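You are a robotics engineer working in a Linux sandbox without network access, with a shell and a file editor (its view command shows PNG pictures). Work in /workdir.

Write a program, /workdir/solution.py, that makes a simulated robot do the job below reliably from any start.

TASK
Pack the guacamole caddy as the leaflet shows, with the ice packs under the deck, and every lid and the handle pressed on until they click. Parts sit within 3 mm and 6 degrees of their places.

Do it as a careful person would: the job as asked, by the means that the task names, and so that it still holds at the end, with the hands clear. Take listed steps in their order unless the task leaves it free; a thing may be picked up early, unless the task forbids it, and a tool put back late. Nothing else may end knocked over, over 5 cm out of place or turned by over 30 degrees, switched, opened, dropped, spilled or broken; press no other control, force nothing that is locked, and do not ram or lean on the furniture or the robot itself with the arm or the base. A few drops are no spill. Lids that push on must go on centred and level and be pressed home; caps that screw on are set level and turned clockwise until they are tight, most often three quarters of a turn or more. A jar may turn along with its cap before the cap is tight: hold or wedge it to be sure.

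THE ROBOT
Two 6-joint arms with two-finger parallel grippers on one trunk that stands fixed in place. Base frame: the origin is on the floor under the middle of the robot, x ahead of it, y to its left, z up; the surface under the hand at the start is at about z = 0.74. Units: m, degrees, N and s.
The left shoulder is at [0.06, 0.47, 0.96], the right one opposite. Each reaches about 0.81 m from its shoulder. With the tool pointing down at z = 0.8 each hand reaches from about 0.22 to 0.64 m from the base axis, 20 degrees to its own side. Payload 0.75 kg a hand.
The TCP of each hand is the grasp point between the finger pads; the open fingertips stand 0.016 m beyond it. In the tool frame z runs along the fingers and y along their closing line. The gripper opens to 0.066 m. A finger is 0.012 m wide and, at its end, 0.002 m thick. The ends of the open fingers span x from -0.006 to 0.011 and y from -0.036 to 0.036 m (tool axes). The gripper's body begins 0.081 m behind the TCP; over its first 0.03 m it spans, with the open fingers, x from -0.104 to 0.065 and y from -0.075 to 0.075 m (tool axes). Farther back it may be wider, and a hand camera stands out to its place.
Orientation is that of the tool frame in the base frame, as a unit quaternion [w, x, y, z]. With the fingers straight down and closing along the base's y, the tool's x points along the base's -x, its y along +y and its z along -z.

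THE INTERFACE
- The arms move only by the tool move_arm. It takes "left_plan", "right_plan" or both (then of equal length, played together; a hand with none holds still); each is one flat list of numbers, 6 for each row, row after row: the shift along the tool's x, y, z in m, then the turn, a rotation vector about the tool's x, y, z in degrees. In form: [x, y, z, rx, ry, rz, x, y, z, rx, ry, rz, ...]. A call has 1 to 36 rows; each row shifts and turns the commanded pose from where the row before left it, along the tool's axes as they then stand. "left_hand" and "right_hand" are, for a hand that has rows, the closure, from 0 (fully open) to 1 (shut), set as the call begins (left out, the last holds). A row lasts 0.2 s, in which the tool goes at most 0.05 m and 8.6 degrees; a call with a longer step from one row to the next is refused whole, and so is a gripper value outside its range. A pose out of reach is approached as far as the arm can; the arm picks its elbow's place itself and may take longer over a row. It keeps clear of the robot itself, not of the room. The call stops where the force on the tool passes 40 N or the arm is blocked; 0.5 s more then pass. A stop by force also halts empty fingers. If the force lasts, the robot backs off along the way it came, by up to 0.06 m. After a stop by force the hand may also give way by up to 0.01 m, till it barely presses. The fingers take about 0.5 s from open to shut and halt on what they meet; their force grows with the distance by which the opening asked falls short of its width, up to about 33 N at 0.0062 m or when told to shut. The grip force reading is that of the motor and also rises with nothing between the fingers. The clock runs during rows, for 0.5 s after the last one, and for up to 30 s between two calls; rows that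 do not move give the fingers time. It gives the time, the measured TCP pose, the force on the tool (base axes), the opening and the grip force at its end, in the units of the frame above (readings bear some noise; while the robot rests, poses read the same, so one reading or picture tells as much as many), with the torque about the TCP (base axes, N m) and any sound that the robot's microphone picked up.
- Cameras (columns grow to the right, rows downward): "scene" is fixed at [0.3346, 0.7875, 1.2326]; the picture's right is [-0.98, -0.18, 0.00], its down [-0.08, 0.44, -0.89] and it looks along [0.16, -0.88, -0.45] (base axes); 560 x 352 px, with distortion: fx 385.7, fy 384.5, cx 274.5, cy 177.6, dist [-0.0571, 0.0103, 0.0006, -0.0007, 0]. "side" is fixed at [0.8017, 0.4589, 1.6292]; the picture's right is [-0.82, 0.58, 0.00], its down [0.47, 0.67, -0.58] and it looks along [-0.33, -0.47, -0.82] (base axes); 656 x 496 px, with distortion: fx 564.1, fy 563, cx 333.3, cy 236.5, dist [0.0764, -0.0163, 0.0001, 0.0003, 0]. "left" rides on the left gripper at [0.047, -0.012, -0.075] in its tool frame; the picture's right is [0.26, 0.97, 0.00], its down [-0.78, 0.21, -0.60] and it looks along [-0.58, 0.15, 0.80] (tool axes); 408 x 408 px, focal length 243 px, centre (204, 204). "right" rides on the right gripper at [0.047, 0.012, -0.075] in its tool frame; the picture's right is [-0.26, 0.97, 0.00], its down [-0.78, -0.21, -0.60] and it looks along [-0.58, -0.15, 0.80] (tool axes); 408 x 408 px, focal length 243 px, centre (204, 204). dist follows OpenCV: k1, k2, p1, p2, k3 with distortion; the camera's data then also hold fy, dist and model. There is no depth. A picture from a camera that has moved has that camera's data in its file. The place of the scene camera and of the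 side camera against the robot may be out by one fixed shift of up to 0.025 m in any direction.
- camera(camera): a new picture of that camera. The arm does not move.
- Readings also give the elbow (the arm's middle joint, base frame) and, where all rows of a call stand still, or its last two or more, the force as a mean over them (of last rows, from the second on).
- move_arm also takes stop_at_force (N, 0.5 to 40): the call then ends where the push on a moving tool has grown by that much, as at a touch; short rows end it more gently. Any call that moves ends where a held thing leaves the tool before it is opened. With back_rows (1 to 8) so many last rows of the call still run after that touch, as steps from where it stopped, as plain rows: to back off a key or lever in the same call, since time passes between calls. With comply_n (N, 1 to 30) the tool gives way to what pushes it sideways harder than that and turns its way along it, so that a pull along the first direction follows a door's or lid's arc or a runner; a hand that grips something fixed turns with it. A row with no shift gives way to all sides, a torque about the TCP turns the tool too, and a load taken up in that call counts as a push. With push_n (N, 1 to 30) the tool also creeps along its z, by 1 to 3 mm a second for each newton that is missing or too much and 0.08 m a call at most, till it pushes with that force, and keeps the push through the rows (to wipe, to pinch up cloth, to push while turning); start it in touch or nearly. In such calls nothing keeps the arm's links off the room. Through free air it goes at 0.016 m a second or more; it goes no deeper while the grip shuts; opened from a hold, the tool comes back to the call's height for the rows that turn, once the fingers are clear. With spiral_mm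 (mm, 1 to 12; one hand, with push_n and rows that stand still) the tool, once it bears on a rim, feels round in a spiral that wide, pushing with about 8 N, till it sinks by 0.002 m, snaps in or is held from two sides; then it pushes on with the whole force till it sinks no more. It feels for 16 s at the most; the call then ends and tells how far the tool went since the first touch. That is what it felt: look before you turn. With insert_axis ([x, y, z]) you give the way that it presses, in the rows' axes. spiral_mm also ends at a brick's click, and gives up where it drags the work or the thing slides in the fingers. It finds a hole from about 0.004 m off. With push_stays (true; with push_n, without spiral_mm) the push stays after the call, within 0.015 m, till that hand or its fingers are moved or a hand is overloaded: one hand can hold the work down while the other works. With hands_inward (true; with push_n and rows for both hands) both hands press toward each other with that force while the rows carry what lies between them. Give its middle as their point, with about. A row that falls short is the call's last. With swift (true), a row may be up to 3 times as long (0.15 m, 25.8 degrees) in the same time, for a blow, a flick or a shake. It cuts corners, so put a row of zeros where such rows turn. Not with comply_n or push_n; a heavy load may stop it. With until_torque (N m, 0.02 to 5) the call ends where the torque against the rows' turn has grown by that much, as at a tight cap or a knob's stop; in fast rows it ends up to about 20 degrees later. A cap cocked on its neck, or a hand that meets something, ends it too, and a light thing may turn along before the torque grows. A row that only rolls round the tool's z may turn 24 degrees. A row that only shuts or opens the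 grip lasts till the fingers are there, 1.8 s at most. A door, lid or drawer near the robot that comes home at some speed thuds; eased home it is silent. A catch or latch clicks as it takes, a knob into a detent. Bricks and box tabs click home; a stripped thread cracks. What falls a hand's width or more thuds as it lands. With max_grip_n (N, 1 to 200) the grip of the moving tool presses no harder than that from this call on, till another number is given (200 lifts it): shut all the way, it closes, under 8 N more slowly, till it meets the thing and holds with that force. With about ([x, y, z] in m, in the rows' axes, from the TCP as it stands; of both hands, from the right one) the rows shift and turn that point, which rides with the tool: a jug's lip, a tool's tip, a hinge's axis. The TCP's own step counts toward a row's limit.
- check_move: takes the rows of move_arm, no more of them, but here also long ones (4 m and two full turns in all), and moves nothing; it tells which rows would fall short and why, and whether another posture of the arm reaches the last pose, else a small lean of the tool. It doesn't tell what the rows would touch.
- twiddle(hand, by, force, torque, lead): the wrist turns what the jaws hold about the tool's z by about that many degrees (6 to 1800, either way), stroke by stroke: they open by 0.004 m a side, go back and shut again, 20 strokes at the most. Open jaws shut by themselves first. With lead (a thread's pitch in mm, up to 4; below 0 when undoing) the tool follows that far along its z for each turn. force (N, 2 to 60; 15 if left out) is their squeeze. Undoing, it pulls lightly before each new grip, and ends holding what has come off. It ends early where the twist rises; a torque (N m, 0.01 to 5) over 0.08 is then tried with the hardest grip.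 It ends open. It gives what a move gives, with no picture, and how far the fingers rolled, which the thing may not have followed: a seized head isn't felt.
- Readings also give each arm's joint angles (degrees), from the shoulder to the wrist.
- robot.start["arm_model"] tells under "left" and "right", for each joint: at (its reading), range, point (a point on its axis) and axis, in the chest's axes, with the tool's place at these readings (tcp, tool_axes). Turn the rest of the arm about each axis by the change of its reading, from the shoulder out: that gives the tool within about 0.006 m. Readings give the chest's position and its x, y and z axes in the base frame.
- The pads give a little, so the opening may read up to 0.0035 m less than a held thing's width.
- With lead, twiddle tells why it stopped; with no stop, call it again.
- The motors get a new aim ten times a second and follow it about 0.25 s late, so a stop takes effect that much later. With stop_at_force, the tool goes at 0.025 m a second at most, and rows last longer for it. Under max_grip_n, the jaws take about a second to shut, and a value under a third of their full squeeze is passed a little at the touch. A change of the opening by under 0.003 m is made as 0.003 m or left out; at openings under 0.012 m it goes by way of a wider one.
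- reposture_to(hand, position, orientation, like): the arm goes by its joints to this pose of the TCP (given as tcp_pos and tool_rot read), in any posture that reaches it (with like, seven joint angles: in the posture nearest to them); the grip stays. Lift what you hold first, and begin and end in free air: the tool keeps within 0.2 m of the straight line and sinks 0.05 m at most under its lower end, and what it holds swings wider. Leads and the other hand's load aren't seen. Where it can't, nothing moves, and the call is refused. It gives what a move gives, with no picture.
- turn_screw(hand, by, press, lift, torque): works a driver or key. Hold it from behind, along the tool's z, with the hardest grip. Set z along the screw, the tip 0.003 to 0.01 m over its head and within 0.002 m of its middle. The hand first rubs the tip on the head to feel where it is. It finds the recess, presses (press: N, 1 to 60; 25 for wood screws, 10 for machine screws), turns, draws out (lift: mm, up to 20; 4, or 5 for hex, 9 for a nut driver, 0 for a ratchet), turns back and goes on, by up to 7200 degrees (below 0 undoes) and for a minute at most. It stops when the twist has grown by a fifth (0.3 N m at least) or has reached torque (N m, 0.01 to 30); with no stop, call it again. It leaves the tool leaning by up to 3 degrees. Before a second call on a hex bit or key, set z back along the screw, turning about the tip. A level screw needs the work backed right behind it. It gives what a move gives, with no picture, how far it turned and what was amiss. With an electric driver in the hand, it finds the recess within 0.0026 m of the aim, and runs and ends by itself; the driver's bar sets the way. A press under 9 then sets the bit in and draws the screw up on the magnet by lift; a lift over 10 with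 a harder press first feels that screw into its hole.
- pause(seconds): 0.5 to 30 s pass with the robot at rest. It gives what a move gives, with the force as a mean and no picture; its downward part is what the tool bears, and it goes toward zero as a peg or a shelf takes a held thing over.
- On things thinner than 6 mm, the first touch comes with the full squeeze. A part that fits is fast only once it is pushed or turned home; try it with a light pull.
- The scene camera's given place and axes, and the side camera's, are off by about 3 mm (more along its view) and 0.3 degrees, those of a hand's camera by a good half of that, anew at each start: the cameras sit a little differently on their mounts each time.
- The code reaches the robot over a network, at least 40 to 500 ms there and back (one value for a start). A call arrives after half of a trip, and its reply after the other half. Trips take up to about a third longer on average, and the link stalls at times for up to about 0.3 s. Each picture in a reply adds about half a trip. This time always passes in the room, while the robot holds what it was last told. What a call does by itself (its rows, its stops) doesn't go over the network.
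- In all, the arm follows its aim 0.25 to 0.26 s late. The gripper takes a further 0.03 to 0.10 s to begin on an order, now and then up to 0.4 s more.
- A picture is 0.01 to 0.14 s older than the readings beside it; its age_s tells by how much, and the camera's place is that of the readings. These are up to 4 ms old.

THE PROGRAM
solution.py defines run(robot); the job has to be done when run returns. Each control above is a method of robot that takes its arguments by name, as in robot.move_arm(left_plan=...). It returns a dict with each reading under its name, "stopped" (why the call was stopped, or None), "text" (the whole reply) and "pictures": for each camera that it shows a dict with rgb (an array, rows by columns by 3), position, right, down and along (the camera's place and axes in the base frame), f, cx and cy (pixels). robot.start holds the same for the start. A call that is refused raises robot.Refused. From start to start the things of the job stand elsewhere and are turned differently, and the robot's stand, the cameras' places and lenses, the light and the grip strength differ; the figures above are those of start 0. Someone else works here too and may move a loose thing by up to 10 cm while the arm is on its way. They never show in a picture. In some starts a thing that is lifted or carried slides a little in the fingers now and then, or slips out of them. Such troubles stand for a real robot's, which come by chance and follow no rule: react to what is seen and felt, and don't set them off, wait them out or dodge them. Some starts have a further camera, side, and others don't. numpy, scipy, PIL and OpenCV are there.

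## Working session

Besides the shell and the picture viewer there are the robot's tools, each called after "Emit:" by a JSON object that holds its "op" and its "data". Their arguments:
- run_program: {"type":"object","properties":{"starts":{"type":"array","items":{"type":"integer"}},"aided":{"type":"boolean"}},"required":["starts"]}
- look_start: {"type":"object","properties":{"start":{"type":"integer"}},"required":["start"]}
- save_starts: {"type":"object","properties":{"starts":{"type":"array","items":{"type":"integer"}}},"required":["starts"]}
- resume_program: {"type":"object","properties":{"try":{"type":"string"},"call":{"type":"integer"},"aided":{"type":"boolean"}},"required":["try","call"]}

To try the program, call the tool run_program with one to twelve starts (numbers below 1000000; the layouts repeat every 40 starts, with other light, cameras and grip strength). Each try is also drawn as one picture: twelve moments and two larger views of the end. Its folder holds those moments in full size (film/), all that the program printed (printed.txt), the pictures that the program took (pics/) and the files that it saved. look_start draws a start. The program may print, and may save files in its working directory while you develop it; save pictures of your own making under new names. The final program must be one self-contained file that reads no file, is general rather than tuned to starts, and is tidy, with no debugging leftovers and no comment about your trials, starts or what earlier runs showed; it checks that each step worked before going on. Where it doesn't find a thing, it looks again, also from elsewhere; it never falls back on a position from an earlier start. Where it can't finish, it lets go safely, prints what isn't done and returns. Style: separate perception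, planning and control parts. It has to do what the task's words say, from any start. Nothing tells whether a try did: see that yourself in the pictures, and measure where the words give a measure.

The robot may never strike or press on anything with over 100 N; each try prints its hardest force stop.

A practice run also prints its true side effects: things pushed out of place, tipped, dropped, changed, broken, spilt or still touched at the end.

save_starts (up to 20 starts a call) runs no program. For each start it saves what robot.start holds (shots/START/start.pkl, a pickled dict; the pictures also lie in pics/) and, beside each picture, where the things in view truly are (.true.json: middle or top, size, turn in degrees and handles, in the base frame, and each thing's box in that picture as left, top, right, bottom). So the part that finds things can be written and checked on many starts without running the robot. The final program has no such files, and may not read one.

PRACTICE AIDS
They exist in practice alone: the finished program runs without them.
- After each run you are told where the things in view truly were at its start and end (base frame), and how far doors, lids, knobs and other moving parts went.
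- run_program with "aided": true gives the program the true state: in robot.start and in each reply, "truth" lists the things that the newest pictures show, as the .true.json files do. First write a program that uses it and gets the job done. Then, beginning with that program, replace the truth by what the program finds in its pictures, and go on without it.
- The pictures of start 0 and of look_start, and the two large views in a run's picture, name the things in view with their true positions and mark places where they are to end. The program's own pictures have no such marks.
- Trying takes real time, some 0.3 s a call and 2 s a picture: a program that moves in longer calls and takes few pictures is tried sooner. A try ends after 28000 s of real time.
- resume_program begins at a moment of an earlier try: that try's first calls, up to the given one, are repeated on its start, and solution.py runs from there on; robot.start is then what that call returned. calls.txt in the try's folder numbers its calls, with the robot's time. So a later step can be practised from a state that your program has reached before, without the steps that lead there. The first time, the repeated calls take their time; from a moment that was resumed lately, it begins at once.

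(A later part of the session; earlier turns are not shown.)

View /workdir/view/a.png

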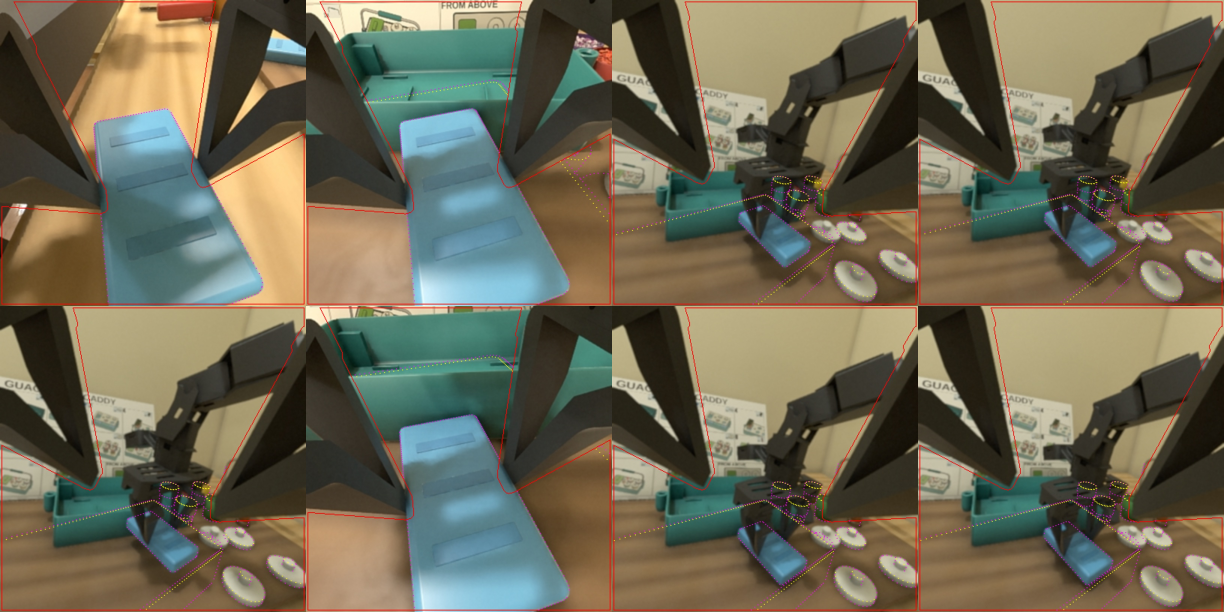

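```bash
cd /workdir && wc -l src/*.py && ls tools exp runs | head -100
```

```text
   203 src/a_geometry.py
    96 src/b_parts.py
   329 src/c_vision.py
   394 src/d_scene.py
   288 src/e_planning.py
   255 src/f_arm.py
   309 src/g_hands.py
   144 src/h_task.py
   196 src/z_dev.py
  2214 total
exp:
probe.py
servo1.py
servo2.py
servo_base.py
spiral.py
stir.py
survey.py

runs:
002_start1
004_start0
005_start0
006_start0
007_start0
008_start0
008_start1
009_start0
009_start2
010_start0
010_start11
010_start14
010_start18
010_start2
010_start21
010_start28
010_start3
010_start33
010_start5
010_start7
010_start9
011_start0
012_start0
013_start0
014_start0
014_start18
015_start0
016_start0
017_start0
018_start0
019_start0
020_start1
020_start2
020_start3
020_start4
020_start5
020_start6
020_start7
020_start8
021_start4
022_start4
023_start4
024_start4
025_start10
025_start11
025_start12
025_start13
025_start14
025_start15
025_start16
025_start17
025_start18
025_start19
025_start20
025_start9

tools:
att.py
cal0.py
dbg.py
dev.py
ed.py
explore_base.py
fit0.py
geo.py
ins.py
lg.sh
mont.py
mv.py
stats.py
stats2.py
stats3.py
sup.py
sv.py
t_fall.py
t_fit.py
t_fric.py
t_lens.py
t_look.py
t_mask.py
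t_moves.py
t_one.py
t_plan.py
t_shape.py
t_sup.py
t_survey.py
t_trim.py
t_wide.py
t_zoom.py
truth.py
```

```bash
cd /workdir && cat src/a_geometry.py src/b_parts.py src/e_planning.py
```

```text
from collections import namedtuple
from contextlib import suppress
from copy import copy
from itertools import product

import cv2
import numpy as np
from scipy.spatial.transform import Rotation

MM = 0.001
X, Y, Z = np.eye(3)

# ======================================================================
# Geometry
# ======================================================================


def spin(vector):
    return cv2.Rodrigues(np.array(vector, float))[0]


def turn(axis, degrees):
    return spin(np.asarray(axis, float) * np.radians(degrees))


def rotvec(rot):
    return Rotation.from_matrix(rot).as_rotvec()


def frame(pos=(0, 0, 0), rot=None):
    pose = np.eye(4)
    pose[:3, 3] = pos
    if rot is not None:
        pose[:3, :3] = rot
    return pose


def flat(x, y, z, yaw=0.0):
    return frame((x, y, z), turn(Z, yaw))


def inverse(pose):
    return frame(-pose[:3, :3].T @ pose[:3, 3], pose[:3, :3].T)


def carry(pose, points):
    return np.asarray(points, float) @ pose[:3, :3].T + pose[:3, 3]


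def nudged(pose, step):
    """The pose shifted by step[:3] and turned about its own origin by step[3:], in outer axes."""
    return frame(pose[:3, 3] + step[:3], spin(step[3:]) @ pose[:3, :3])


def raised(pose, height):
    return frame(pose[:3, 3] + height * Z, pose[:3, :3])


def swung(pose, point, degrees):
    """The pose turned about the vertical through a point."""
    return flat(*point, degrees) @ frame(-point) @ pose


def gap(pose, origin):
    """The step that nudges origin to pose."""
    return np.r_[pose[:3, 3] - origin[:3, 3], rotvec(pose[:3, :3] @ origin[:3, :3].T)]


def distance(pose, other):
    return np.linalg.norm(pose[:3, 3] - other[:3, 3])


def transport(offset):
    """Turns a small step of a body, given at its origin, into the step at this offset from it."""
    matrix = np.eye(6)
    matrix[:3, 3:] = np.cross(np.eye(3), offset).T
    return matrix


def pointing(pos, azimuth=0.0, pitch=0.0, lean=0.0):
    """A tool pose: fingers down, tipped forward by pitch and sideways by lean, the camera facing the azimuth."""
    return frame(pos, turn(Z, azimuth) @ turn(Y, 180 - pitch) @ turn(X, lean))


def yaw_of(pose):
    return np.degrees(np.arctan2(pose[1, 0] - pose[0, 1], pose[0, 0] + pose[1, 1]))


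def tilt_of(pose):
    return np.degrees(np.arccos(np.clip(pose[2, 2], -1, 1)))


def wrap(degrees, period=360.0):
    return (degrees + period / 2) % period - period / 2


def spread(shift, lift, tilt, yaw):
    """Standard deviations of a step, from millimetres and degrees."""
    return np.r_[shift * MM, shift * MM, lift * MM, np.radians([tilt, tilt, yaw])]


def unit(vector):
    return vector / np.maximum(np.linalg.norm(vector, axis=-1, keepdims=True), 1e-12)


class Loft:
    """A body of rounded rectangles stacked along z; a ring is (z, half x, half y, corner radius) in mm.

    A hollow loft is cut out of the solid ones. Rings named in creases show as a line from both sides,
    those named in unseen are never used as edges."""

    def __init__(self, rings, colour, at=(0, 0, 0), rot=None, hollow=False, creases=(), unseen=(), plain=False):
        self.rings = np.array([r if len(r) == 4 else (r[0], r[1], r[1], r[1]) for r in rings], float) * MM
        self.pose = frame(np.array(at) * MM, rot)
        self.colour, self.hollow, self.plain = colour, hollow, plain
        z, a, b, r = (self.rings[:, i, None] for i in range(4))
        steps = 12 if r.max() > 12 * MM else 5
        angle = np.concatenate([np.linspace(0, 90, steps + 1) + 90 * k for k in range(4)])
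        sign_x = np.repeat([1, -1, -1, 1], steps + 1)
        sign_y = np.repeat([1, 1, -1, -1], steps + 1)
        cos, sin = np.cos(np.radians(angle)), np.sin(np.radians(angle))
        grid = np.stack([sign_x * (a - r) + r * cos, sign_y * (b - r) + r * sin, z + 0 * cos], -1)
        middle = np.radians((angle + np.r_[angle[1:], 360]) / 2)
        along = np.stack([-np.sin(middle), np.cos(middle), 0 * middle], -1)
        ahead = np.roll(grid, -1, 1)
        normals = unit(np.cross(along, np.diff(grid + ahead, axis=0))) * (-1 if hollow else 1)
        cap = np.broadcast_to(Z, along.shape)[None]
        normals = np.concatenate([-cap, normals, cap])
        crease = np.isin(np.arange(len(grid)), np.array(creases, int) % len(grid))
        shown = ~np.isin(np.arange(len(grid)), np.array(unseen, int) % len(grid))
        count = len(angle)
        sides = normals[1:-1]
        rows = [(grid[shown], ahead[shown], normals[:-1][shown], normals[1:][shown], np.repeat(crease[shown], count)),
                (grid[:-1], grid[1:], np.roll(sides, 1, 1), sides, np.zeros((len(grid) - 1) * count, bool))]
        start, end, left, right = (np.concatenate([row[i].reshape(-1, 3) for row in rows]) for i in range(4))
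        keep = np.linalg.norm(end - start, axis=1) > 1e-6
        outward = self.pose[:3, :3].T
        self.lines = (carry(self.pose, start[keep]), carry(self.pose, end[keep]), left[keep] @ outward,
                      right[keep] @ outward, np.concatenate([row[4] for row in rows])[keep])
        self.points = carry(self.pose, grid.reshape(-1, 3))

    def distance(self, points):
        """Roughly how far points lie outside; below zero within."""
        local = (points - self.pose[:3, 3]) @ self.pose[:3, :3]
        z = local[..., 2]
        levels = self.rings[:, 0] + np.arange(len(self.rings)) * 1e-9
        a, b, r = (np.interp(z, levels, self.rings[:, i]) for i in (1, 2, 3))
        qx, qy = np.abs(local[..., 0]) - a + r, np.abs(local[..., 1]) - b + r
        side = np.hypot(np.maximum(qx, 0), np.maximum(qy, 0)) + np.minimum(np.maximum(qx, qy), 0) - r
        end = np.maximum(levels[0] - z, z - levels[-1])
        if self.hollow:
            return np.maximum(side, end - 1 * MM)
        return np.hypot(np.maximum(side, 0), np.maximum(end, 0)) + np.minimum(np.maximum(side, end), 0)


class Shape:
    """A part's form: lofts in the part's frame, whose origin is the middle of its foot; hull is points all over it."""

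    def __init__(self, *lofts):
        self.lofts = lofts
        self.points = np.concatenate([loft.points for loft in lofts])
        self.low, self.high = self.points.min(0), self.points.max(0)
        self.middle, self.colour = (self.low + self.high) / 2, lofts[0].colour
        drawn = [loft for loft in lofts if not loft.plain]
        self.lines = [np.concatenate([loft.lines[i] for loft in drawn]) for i in range(5)]
        self.colours = np.concatenate([[loft.colour] * len(loft.lines[0]) for loft in drawn])
        hull = np.concatenate([np.linspace(a, b, int(np.linalg.norm(b - a) / (12 * MM)) + 1, endpoint=False)
                               for a, b in zip(*self.lines[:2])])
        self.hull = hull[np.unique(np.round(hull / (8 * MM)), axis=0, return_index=True)[1]]

    def distance(self, points):
        total = np.full(points.shape[:-1], np.inf)
        for loft in self.lofts:
            d = loft.distance(points)
            total = np.maximum(total, -d) if loft.hollow else np.minimum(total, d)
        return total

    def room(self, points):
        """How far each point lies off the part; for points well clear of it, off its box."""
        room = np.linalg.norm(np.maximum(np.maximum(self.low - points, points - self.high), 0), axis=-1)
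        near = room < 30 * MM
        if near.any():
            room[near] = self.distance(points[near])
        return room

    def blocks(self, eye, points):
        """Which of the points (in this part's frame) the part hides from the eye."""
        way = eye - points
        length = np.linalg.norm(way, axis=1)
        way = way / length[:, None]
        safe = np.where(np.abs(way) < 1e-9, 1e-9, way)
        t0, t1 = (self.low - points) / safe, (self.high - points) / safe
        enter = np.maximum(np.minimum(t0, t1).max(1), 1 * MM)
        leave = np.minimum(np.maximum(t0, t1).min(1), length)
        hit = np.flatnonzero(leave > enter)
        hidden = np.zeros(len(points), bool)
        if len(hit):
            counts = np.ceil((leave - enter)[hit] / (1.5 * MM)).astype(int)
            ray = np.repeat(hit, counts)
            index = np.arange(counts.sum()) - np.repeat(np.cumsum(counts) - counts, counts)
            probes = points[ray] + way[ray] * (enter[ray] + (index + 0.5) * 1.5 * MM)[:, None]
            hidden[ray[self.distance(probes) < -0.25 * MM]] = True
        return hidden


# ======================================================================
# The kit, the leaflet's layout and the gripper
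# ======================================================================

TABLE = 0.74
BOARD = TABLE + 12 * MM
WIDEST = 66 * MM
SIDES = (-1, 1)


def bevel(z, a, b, r, size, top=True):
    """Rings that round off a loft's top or bottom edge."""
    way = 1 if top else -1
    rings = [(z - way * size * (1 - np.sin(t)), *(max(v - size * (1 - np.cos(t)), 0.2) for v in (a, b, r)))
             for t in np.radians([0, 30, 60, 90])]
    return rings[::way]


def block(a, b, bottom, top, colour, at=(0, 0), r=0.1, **options):
    return Loft([(bottom, a, b, r), (top, a, b, r)], colour, (*at, 0), **{"creases": (1,), **options})


def rod(r, bottom, top, colour, at=(0, 0), **options):
    return block(r, r, bottom, top, colour, at, r, **options)


def bar(r, start, end, colour, **options):
    way = np.subtract(end, start)
    rot = turn(X, np.degrees(np.arctan2(-way[1], way[2])))
    return Loft([(0, r), (np.linalg.norm(way), r)], colour, start, rot, **options)


def cup(colour):
    return Shape(Loft([(0, 21), (26, 22.5), (26.01, 24.9), (50, 24.9)], colour, creases=(3,), unseen=(1,)),
                 rod(23.3, 46, 50, "", hollow=True, unseen=(0,)))


CUP_HOLES = {"red": (36, -16), "purple": (36, -88), "green": (-36, -16), "yellow": (-36, -88)}
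SHAKER_HOLE, TUB_SLOT, ICE_POCKET, SOCKET = (0, 29), (0, 82), 78, 140
BEND = [(115 + 25 * np.cos(t), 110 + 25 * np.sin(t)) for t in np.radians([0, 30, 60, 90])]

SHAPES = {
    "board": Shape(block(165, 430, 0, 12, "brown", r=15)),
    "ground": Shape(block(165, 430, 0, 12, "brown", r=15), block(600, 1100, -40, 0, "table")),
    "stand": Shape(block(160, 900, 500, 920, "black")),
    "hand": Shape(block(92, 76, -220, -75, "black", (-28, 0)),
                  Loft([(-75, 30, 76, 2), (-48, 30, 62, 2), (16, 8, 36, 2)], "black")),
    "base": Shape(
        block(80, 131, 0, 57, "teal", r=8),
        block(77, 128, 4, 57, "teal", r=5, hollow=True, unseen=(0,)),
        *[rod(10.5, 25, 57, "teal", (0, s * SOCKET)) for s in SIDES],
        *[Loft([(28, 5.4), (54.5, 5.4), (57, 7.7)], "teal", (0, s * SOCKET, 0), hollow=True, creases=(1,), unseen=(0,))
          for s in SIDES],
        *[block(4.5, 14, 4, 44, "teal", (s * 72.5, t * 114), plain=True) for s in SIDES for t in SIDES]),
    "deck": Shape(
        block(76, 127, 0, 8, "white", r=6),
        *[rod(23.3, 0, 8, "white", at, hollow=True) for at in CUP_HOLES.values()],
        rod(12.6, 0, 8, "white", SHAKER_HOLE, hollow=True),
        block(55, 25, 0, 8, "white", TUB_SLOT, hollow=True)),
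    "ice": Shape(Loft(bevel(0, 27.5, 55, 4.5, 4, top=False) + bevel(18, 27.5, 55, 4.5, 4), "blue")),
    "tub": Shape(Loft([(0, 23.5, 53.5, 4.5), (27, 23.5, 53.5, 4.5), (27.01, 27, 57, 7), (50, 27, 57, 7)], "cream",
                      creases=(3,), unseen=(1,)),
                 block(25, 55, 46, 50, "cream", r=5, hollow=True, unseen=(0,))),
    "cover": Shape(Loft([(0, 30.5, 60.5, 7.5)] + bevel(10, 30.5, 60.5, 7.5, 3), "lime"),
                   Loft([(10, 6.5, 24, 2)] + bevel(24, 6.5, 24, 2, 1.5), "lime", unseen=(0,))),
    "lid": Shape(rod(28.5, 0, 9, "white"), rod(8, 9, 24, "white", unseen=(0,))),
    "shaker": Shape(rod(11.6, 0, 80, "orange", unseen=(0,)),
                    Loft([(80, 11.6)] + bevel(96, 11.6, 11.6, 11.6, 4), "steel", unseen=(0,))),
    "handle": Shape(
        bar(11, (0, -54, 135), (0, 54, 135), "teal"),
        *[bar(5, (0, s * a[0], a[1]), (0, s * b[0], b[1]), "steel", unseen=(0, 1), plain=a in BEND[:3])
          for s in SIDES for a, b in zip([(SOCKET, 0), *BEND], [*BEND, (54, 135)])]),
    **{colour: cup(colour) for colour in CUP_HOLES},
}

KIT = ["base", "deck", "ice", "ice", "tub", "cover", *CUP_HOLES, "lid", "lid", "lid", "lid", "shaker", "handle"]
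# The portion by whose colour a part is found, where that is not the whole of it.
MARKS = {"tub": Shape(block(25, 55, 44, 48, "avocado", r=4)), "shaker": Shape(rod(11.6, 10, 80, "orange")),
         "handle": Shape(bar(9, (0, -52, 135), (0, 52, 135), "teal"))}
# The turn after which a part looks the same; 0 for round ones.
PERIODS = {"deck": 360, "base": 180, "ice": 180, "tub": 180, "cover": 180, "handle": 180}

# By how many degrees a part that has fallen over is tipped about its y axis.
FALLS = {"tub": [83], "handle": [90], "shaker": [90], "lid": [140], "cover": [150],
         **{colour: [85, 180] for colour in CUP_HOLES}}

# Corners of a finger and of its carriage in the tool's frame, with y from the pad outward.
FINGER = np.array([(7.6, 0.7, 16), (7.6, 2.8, 16), (-2, 0.7, 16), (-2, 2.8, 16),
                   (25, 3, -48), (21.5, 27, -48), (-30, 9, -48), (-30, 29, -48)]) * MM
CARRIAGE = np.array([(x, y, z) for x, y in ((27, 2), (27, 31), (-30, 8), (-30, 31)) for z in (-47, -75)]) * MM


def jaw(corners, opening, side):
    return (corners + opening / 2 * Y) * [1, side, 1]


# ======================================================================
# Planning
# ======================================================================

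# Where the fingers take a part (mm, degrees): the middle of the bite, the way that the hand faces, the width
# between the pads, the height of the fingertips, how far up the pads the bite lies, and the opening to come with.
Grip = namedtuple("Grip", "at heading width floor depth opening")
GRIPS = {
    "base": [Grip((-78.5, y), heading, 3, floor, depth, opening) for y in (-80, -40, 0) for heading in (90, -90)
             for floor, depth, opening in ((42, 7, 26), (53, 2, 10))],
    "deck": [Grip(at, heading + flip, width, 1.5, 3, width + 16) for flip in (0, 180) for at, heading, width in
             (((0, -16), 90, 26), ((-36, -52), 0, 26), ((36, -52), 0, 26), ((-36, 32), 0, 50))],
    "ice": [Grip((0, 0), 90, 55, 7.5, 3, 66), Grip((0, 0), 90, 55, 10, 3, 60)],
    "tub": [Grip((0, 0), 90, 54, 33, 7, 66)],
    "cover": [Grip((0, 0), 90, 13, 12, 6, 36)],
    "lid": [Grip((0, 0), 0, 16, 11.5, 6, 36)],
    "shaker": [Grip((0, 0), 0, 23, 76, 9, 42)],
    "handle": [Grip((0, 0), 90, 22, 124, 11, 44)],
    **{colour: [Grip((0, 0), 0, 50, 33, 8, 66)] for colour in CUP_HOLES},
}
PITCHES = (0, 5, 10, 15, 20, 25, 30, 35, 39, 42, 45, 48, 51)
LEANS = {"handle": (0, 10, -10, 20, -20), "ice": (0, 5, -5), "tub": (0, 5, -5)}
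RISE = 70 * MM
# A place for a part: its pose on a carrier, the depth from the first possible touch, and whether it must click.
Seat = namedtuple("Seat", "kind carrier pose depth snaps")
# A way to hold a part: the tool's pose in the part's frame.
Grasp = namedtuple("Grasp", "cost arm grip hold")


def leaflet(scene):
    """The seats in the order of the leaflet's steps."""
    base, deck, tub = (scene.of_kind(kind)[0] for kind in ("base", "deck", "tub"))
    cups = [scene.of_kind(colour)[0] for colour in CUP_HOLES]

    def seat(kind, carrier, at, height, depth, yaw=0, snaps=False):
        return Seat(kind, carrier, flat(at[0] * MM, at[1] * MM, height * MM, yaw), depth * MM, snaps)

    return [*[seat("ice", base, (0, side * ICE_POCKET), 4, 5, 90) for side in SIDES],
            seat("deck", base, (0, 0), 44, 13),
            seat("tub", deck, TUB_SLOT, -19, 27, 90),
            *[seat(each.kind, deck, CUP_HOLES[each.kind], -18, 26) for each in cups],
            seat("cover", tub, (0, 0), 44, 6, snaps=True),
            *[seat("lid", each, (0, 0), 44, 6, snaps=True) for each in cups],
            seat("shaker", deck, SHAKER_HOLE, -40, 48),
            seat("handle", base, (0, 0), 28, 29, snaps=True)]


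def place_of(seat):
    return seat.carrier.world() @ seat.pose if seat.carrier else seat.pose


def lattice(low, high, spacing):
    """Points on the faces of a box (mm)."""
    points = np.array(list(product(*[np.linspace(a, b, int((b - a) / spacing) + 2) for a, b in zip(low, high)])))
    return points[((points == low) | (points == high)).any(1)] * MM


def finger_points():
    rings = [FINGER[:4] + (FINGER[4:] - FINGER[:4]) * share for share in np.linspace(0, 1, 17)]
    return np.concatenate([*rings, *[(ring + ring[[2, 3, 0, 1]]) / 2 for ring in rings], CARRIAGE])


FINGER_POINTS = finger_points()
BODY_POINTS = np.concatenate([
    lattice((-35, -76, -100), (20, 76, -75), 18), lattice((40, -26, -100), (65, 26, -71), 14),
    lattice((-104, -40, -111), (-45, 40, -90), 22), lattice((-120, -40, -145), (-45, 40, -111), 22),
    lattice((-45, -40, -220), (45, 40, -100), 35)])
BODY_MARGIN = 6 * MM


def holding(grip, pitch, lean):
    rot = pointing(0, grip.heading, pitch, lean)[:3, :3]
    tips = np.concatenate([jaw(FINGER[:4], grip.width * MM, side) for side in SIDES]) @ rot.T
    bite = rot @ (2.8, 0, 16 - grip.depth) * MM
    return frame(np.r_[np.multiply(grip.at, MM) - bite[:2], grip.floor * MM - tips[:, 2].min()], rot)


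def likenesses(part):
    """The turns that leave a part as it is."""
    return [flat(0, 0, 0, yaw) for yaw in range(0, 360, part.period or 15)]


class Planner:
    """Chooses grasps, resting places, viewpoints and routes from what the scene holds."""

    def __init__(self, scene):
        self.scene = scene
        self.reserved = []

    @staticmethod
    def room(points, bodies):
        return min([shape.room(carry(inverse(pose), points)).min() for shape, pose in bodies], default=1)

    def fixtures(self):
        return [(SHAPES["ground"], self.scene.ground.board), (SHAPES["stand"], np.eye(4))]

    def hand_room(self, pose, opening, bodies):
        fingers = np.concatenate([jaw(FINGER_POINTS, opening, side) for side in SIDES])
        return min(self.room(carry(pose, fingers), bodies),
                   self.room(carry(pose, BODY_POINTS), [*bodies, *self.fixtures()]) - BODY_MARGIN)

    @staticmethod
    def strain(arm, pose, rise):
        """What it costs an arm to work at a pose and that far above it; infinite out of reach."""
        q = arm.joints(pose)
        slack = arm.linkage.slack(q)
        if slack > 0:
            slack = min(slack, arm.linkage.slack(arm.joints(raised(pose, rise))))
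        return np.inf if slack <= 0 else abs(q[5]) / 120 + 10 / (slack + 2)

    def best_turn(self, arm, part, pose, hold, opening, bodies, limit=np.inf):
        """The cost of the easiest of a part's likenesses for a hand with this hold, and that likeness."""
        best = np.inf, None
        turns = [(self.strain(arm, pose @ like @ hold, RISE), like) for like in likenesses(part)]
        for cost, like in sorted(turns, key=lambda each: each[0]):
            if cost >= min(best[0], limit):
                break
            room = self.hand_room(pose @ like @ hold, opening, bodies) / MM
            if room > 0 and cost + 10 / (room + 2) < min(best[0], limit):
                best = cost + 10 / (room + 2), like
        return best

    @staticmethod
    def styles(part):
        """The ways to hold a part, each with what it costs to tip the hand, hold it off its middle or come narrow."""
        options = [(pitch / 12 + abs(lean) / 15 + abs(grip.at[0]) / 15 + 4 * (grip.opening - grip.width < 8),
                    grip, pitch, lean)
                   for grip in GRIPS[part.kind] for pitch in PITCHES for lean in LEANS.get(part.kind, [0])]
        return [(cost, grip, holding(grip, pitch, lean)) for cost, grip, pitch, lean in sorted(options)]

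    def grasps(self, part, arms):
        """All the ways in which these arms can take a part where it lies, the easiest first."""
        bodies, found = self.scene.bodies(part), []
        for arm, (cost, grip, hold) in product(arms, self.styles(part)):
            extra, like = self.best_turn(arm, part, part.world(), hold, grip.opening * MM, bodies)
            if like is not None:
                found.append(Grasp(cost + extra, arm, grip, like @ hold))
        return sorted(found, key=lambda grasp: grasp.cost)

    def setting(self, grasp, part, goal, limit=np.inf):
        """The cost of setting a part down at a goal, and the likeness of the goal to aim for."""
        opening = (grasp.grip.width + 2) * MM
        return self.best_turn(grasp.arm, part, goal, grasp.hold, opening, self.scene.bodies(part), limit)

    def transfer(self, part, grasps, goal, limit=np.inf):
        """The best of these grasps for bringing a part to a goal, or None."""
        best = None
        for grasp in grasps:
            if grasp.cost < limit:
                cost = grasp.cost + self.setting(grasp, part, goal, limit - grasp.cost)[0]
                if cost < limit:
                    best, limit = grasp._replace(cost=cost), cost
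        return best

    def spots(self, part):
        """Free places on the bare table, each with the room around it."""
        ground = self.scene.ground
        clearance = ground.clearance(self.scene.bodies(part) + self.reserved)
        step = 0.01 if part.kind == "deck" else 0.03
        places = np.array(list(product(np.arange(0.24, 0.44, step), np.arange(-0.52, 0.3, 0.03), [TABLE])))
        for yaw in range(0, part.period or 1, 15):
            rooms = sample(clearance, ground.cells(places[:, None] + part.shape.hull @ turn(Z, yaw).T)).min(1)
            for place, room in zip(places[rooms > 14 * MM], rooms[rooms > 14 * MM]):
                yield flat(*place, yaw), min(room, 50 * MM)

    def relay(self, part, grasps, arm, goal, bodies):
        """How to put a part down so that an arm can bring it on to a goal among bodies: grasp, spot, onward cost."""
        onward = [Grasp(cost + self.best_turn(arm, part, goal, hold, grip.width * MM, bodies)[0], arm, grip, hold)
                  for cost, grip, hold in self.styles(part)]
        onward = sorted(onward, key=lambda grasp: grasp.cost)[:8]
        # The middle of the table is kept for what has to pass from one hand to the other.
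        passing = all(grasp.arm is not arm for grasp in grasps)
        options = [(40 * max(spot[1, 3] + 0.3, 0) * (not passing) + 0.06 / room + 2 * distance(spot, part.world()), spot)
                   for spot, room in self.spots(part)]
        best = np.inf, None
        for cost, spot in sorted(options, key=lambda option: option[0]):
            if not grasps or cost + grasps[0].cost + onward[0].cost + 2 > best[0]:
                break
            first = self.transfer(part, grasps[:8], spot, best[0] - cost - onward[0].cost)
            second = first and self.transfer(part, onward, spot, best[0] - cost - first.cost)
            if second:
                best = cost + first.cost + second.cost, (first, spot, second.cost)
        return best[1]

    @staticmethod
    def sweep(start, end, count=7):
        step = gap(end, start)
        return [nudged(start, step * share) for share in np.linspace(0, 1, count)]

    def in_the_way(self, base, poses):
        return [part for part in self.scene.parts if part.found and part is not base and part.parent is not base
                and self.room(carry(part.world(), part.shape.hull), [(base.shape, pose) for pose in poses]) < 14 * MM]

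    def stretch(self, arm, pose):
        """How far the arm has to reach out to the farthest seat of a base at this pose."""
        seats = carry(pose, np.array([(*at, 0) for at in (*CUP_HOLES.values(), TUB_SLOT, (0, -ICE_POCKET))]) * MM)
        return np.linalg.norm((seats - arm.linkage.shoulder)[:, :2], axis=1).max()

    def berth(self, arm, base):
        """Where to draw the base so that an arm reaches all its seats: firm on the board, with little to clear."""
        start, options = base.world(), []
        for dx, dy, yaw in product(np.arange(-0.18, 0.01, 0.01), np.arange(-0.08, 0.041, 0.01), range(0, 31, 10)):
            pose = flat(start[0, 3] + dx, start[1, 3] + dy, BOARD, yaw)
            if self.scene.ground.beyond(carry(pose, [(0, SOCKET * MM, 0), (-70 * MM, 0, 0)])).max() < -12 * MM:
                options.append((100 * max(self.stretch(arm, pose) - 0.58, 0) + 5 * np.hypot(dx, dy) - yaw / 30, pose))
        best = np.inf, start, []
        for cost, pose in sorted(options, key=lambda option: option[0]):
            if cost > best[0]:
                break
            blocking = self.in_the_way(base, self.sweep(start, pose))
            cost += sum(50 if part.kind == "deck" else 2.5 for part in blocking)
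            if cost < best[0]:
                best = cost, pose, blocking
        return best[1:]

    def tucked(self, arm, pose):
        """The pose, drawn toward the shoulder as far as it takes to reach it."""
        inward = unit((arm.linkage.shoulder - pose[:3, 3]) * [1, 1, 0])
        for _ in range(20):
            if arm.joints(pose)[2] > arm.linkage.low[2]:
                break
            pose = nudged(pose, np.r_[5 * MM * inward, 0, 0, 0])
        return pose

    def route(self, arm, goal):
        """Poses from the hand to a goal: as low as clears everything, for the hand and for what it holds."""
        start = arm.world()
        held = [part for part in self.scene.parts if part.parent is arm]
        bodies = self.scene.around(arm, *held) + self.fixtures()

        def room(pose):
            return min([self.hand_room(pose, arm.width, bodies)]
                       + [self.room(carry(pose @ part.local, part.shape.hull), bodies) for part in held])

        needed = min(15 * MM, room(start) - 2 * MM, room(goal) - 2 * MM)
        poses = arm.path(start, goal, 0.03)
        if all(room(pose) > needed for pose in poses):
            return poses
        for level in np.arange(max(start[2, 3], goal[2, 3]), 1.12, 0.02):
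            over = [self.tucked(arm, raised(pose, level - pose[2, 3])) for pose in (start, goal)]
            poses = arm.path(*over, 0.03)
            if all(room(pose) > 15 * MM for pose in poses):
                break
        return arm.path(start, over[0], 0.02) + over[:1] + poses + over[1:] + arm.path(over[1], goal, 0.02)

    def viewpoints(self, arm, target, ranges):
        """Poses that show a point in the free half of the picture, the handiest first."""
        bearing = np.degrees(np.arctan2(*(target - arm.linkage.shoulder)[1::-1]))
        options = sorted(product(ranges, range(10, 56, 15), range(-60, 61, 20)),
                         key=lambda option: 20 * option[0] + abs(option[1] - 25) / 30 + abs(option[2]) / 20)
        bodies, (*_, other) = self.scene.bodies(), self.scene.around(arm)
        for reach, pitch, swing in options:
            pose = pointing(target, bearing + swing, pitch) @ frame((0.02, 0, -reach))
            if (arm.linkage.slack(arm.joints(pose)) > 2 and self.hand_room(pose, WIDEST, bodies) > 25 * MM
                    and self.hand_room(pose, WIDEST, [other]) > 50 * MM):
                yield pose

    def lookout(self, arm, part, carrier):
        """The viewpoint that would tell most of how a part in the other hand stands to its carrier; None if none helps."""
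        scene, view = self.scene, copy(self.scene.views[arm])
        view.opening = WIDEST
        view.refresh()
        known, base = scene.between(part, carrier), scene.base
        shift = transport((part.world() - base.world())[:3, 3])
        sights = [(each.shape, each.world(), scene.around(arm, each)) for each in (part, base)]
        vague = [np.diag(spread(size, size, size / 3, size / 3) ** -2) for size in (30, 1.5)]
        poses = [pose for end in np.unique(np.r_[part.ends(), [0 * Z]], axis=0)
                 for pose in self.viewpoints(arm, carry(part.world(), end), (0.12, 0.17, 0.24))]
        best = 0.85 * part.doubt(known), None
        for pose in [arm.world()] + poses:
            view.pose = pose @ arm.lens
            of_part, of_base = (np.linalg.inv(view.promise(*sight) + info) for sight, info in zip(sights, vague))
            left = known - known @ np.linalg.solve(known + of_part + shift @ of_base @ shift.T, known)
            cost = part.doubt(left) * (1 + min(distance(pose, arm.world()), 0.15))
            if cost < best[0]:
                best = cost, pose
        return best[1]

    def nearer(self, point):
        return min(self.scene.arms, key=lambda arm: np.linalg.norm(point - arm.linkage.shoulder))

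    def round(self, near):
        """Points all over the work area, the nearest first, each with the arm that is to look at it."""
        points = carry(self.scene.ground.board, list(product((-0.27, -0.1, 0.06), np.linspace(-0.44, 0.44, 6), [0.02])))
        points = np.r_[[(*near[:2], BOARD + 0.02)] * 2, points]
        return [(self.nearer(point), point) for point in sorted(points, key=lambda point: np.linalg.norm(point - near))]
```

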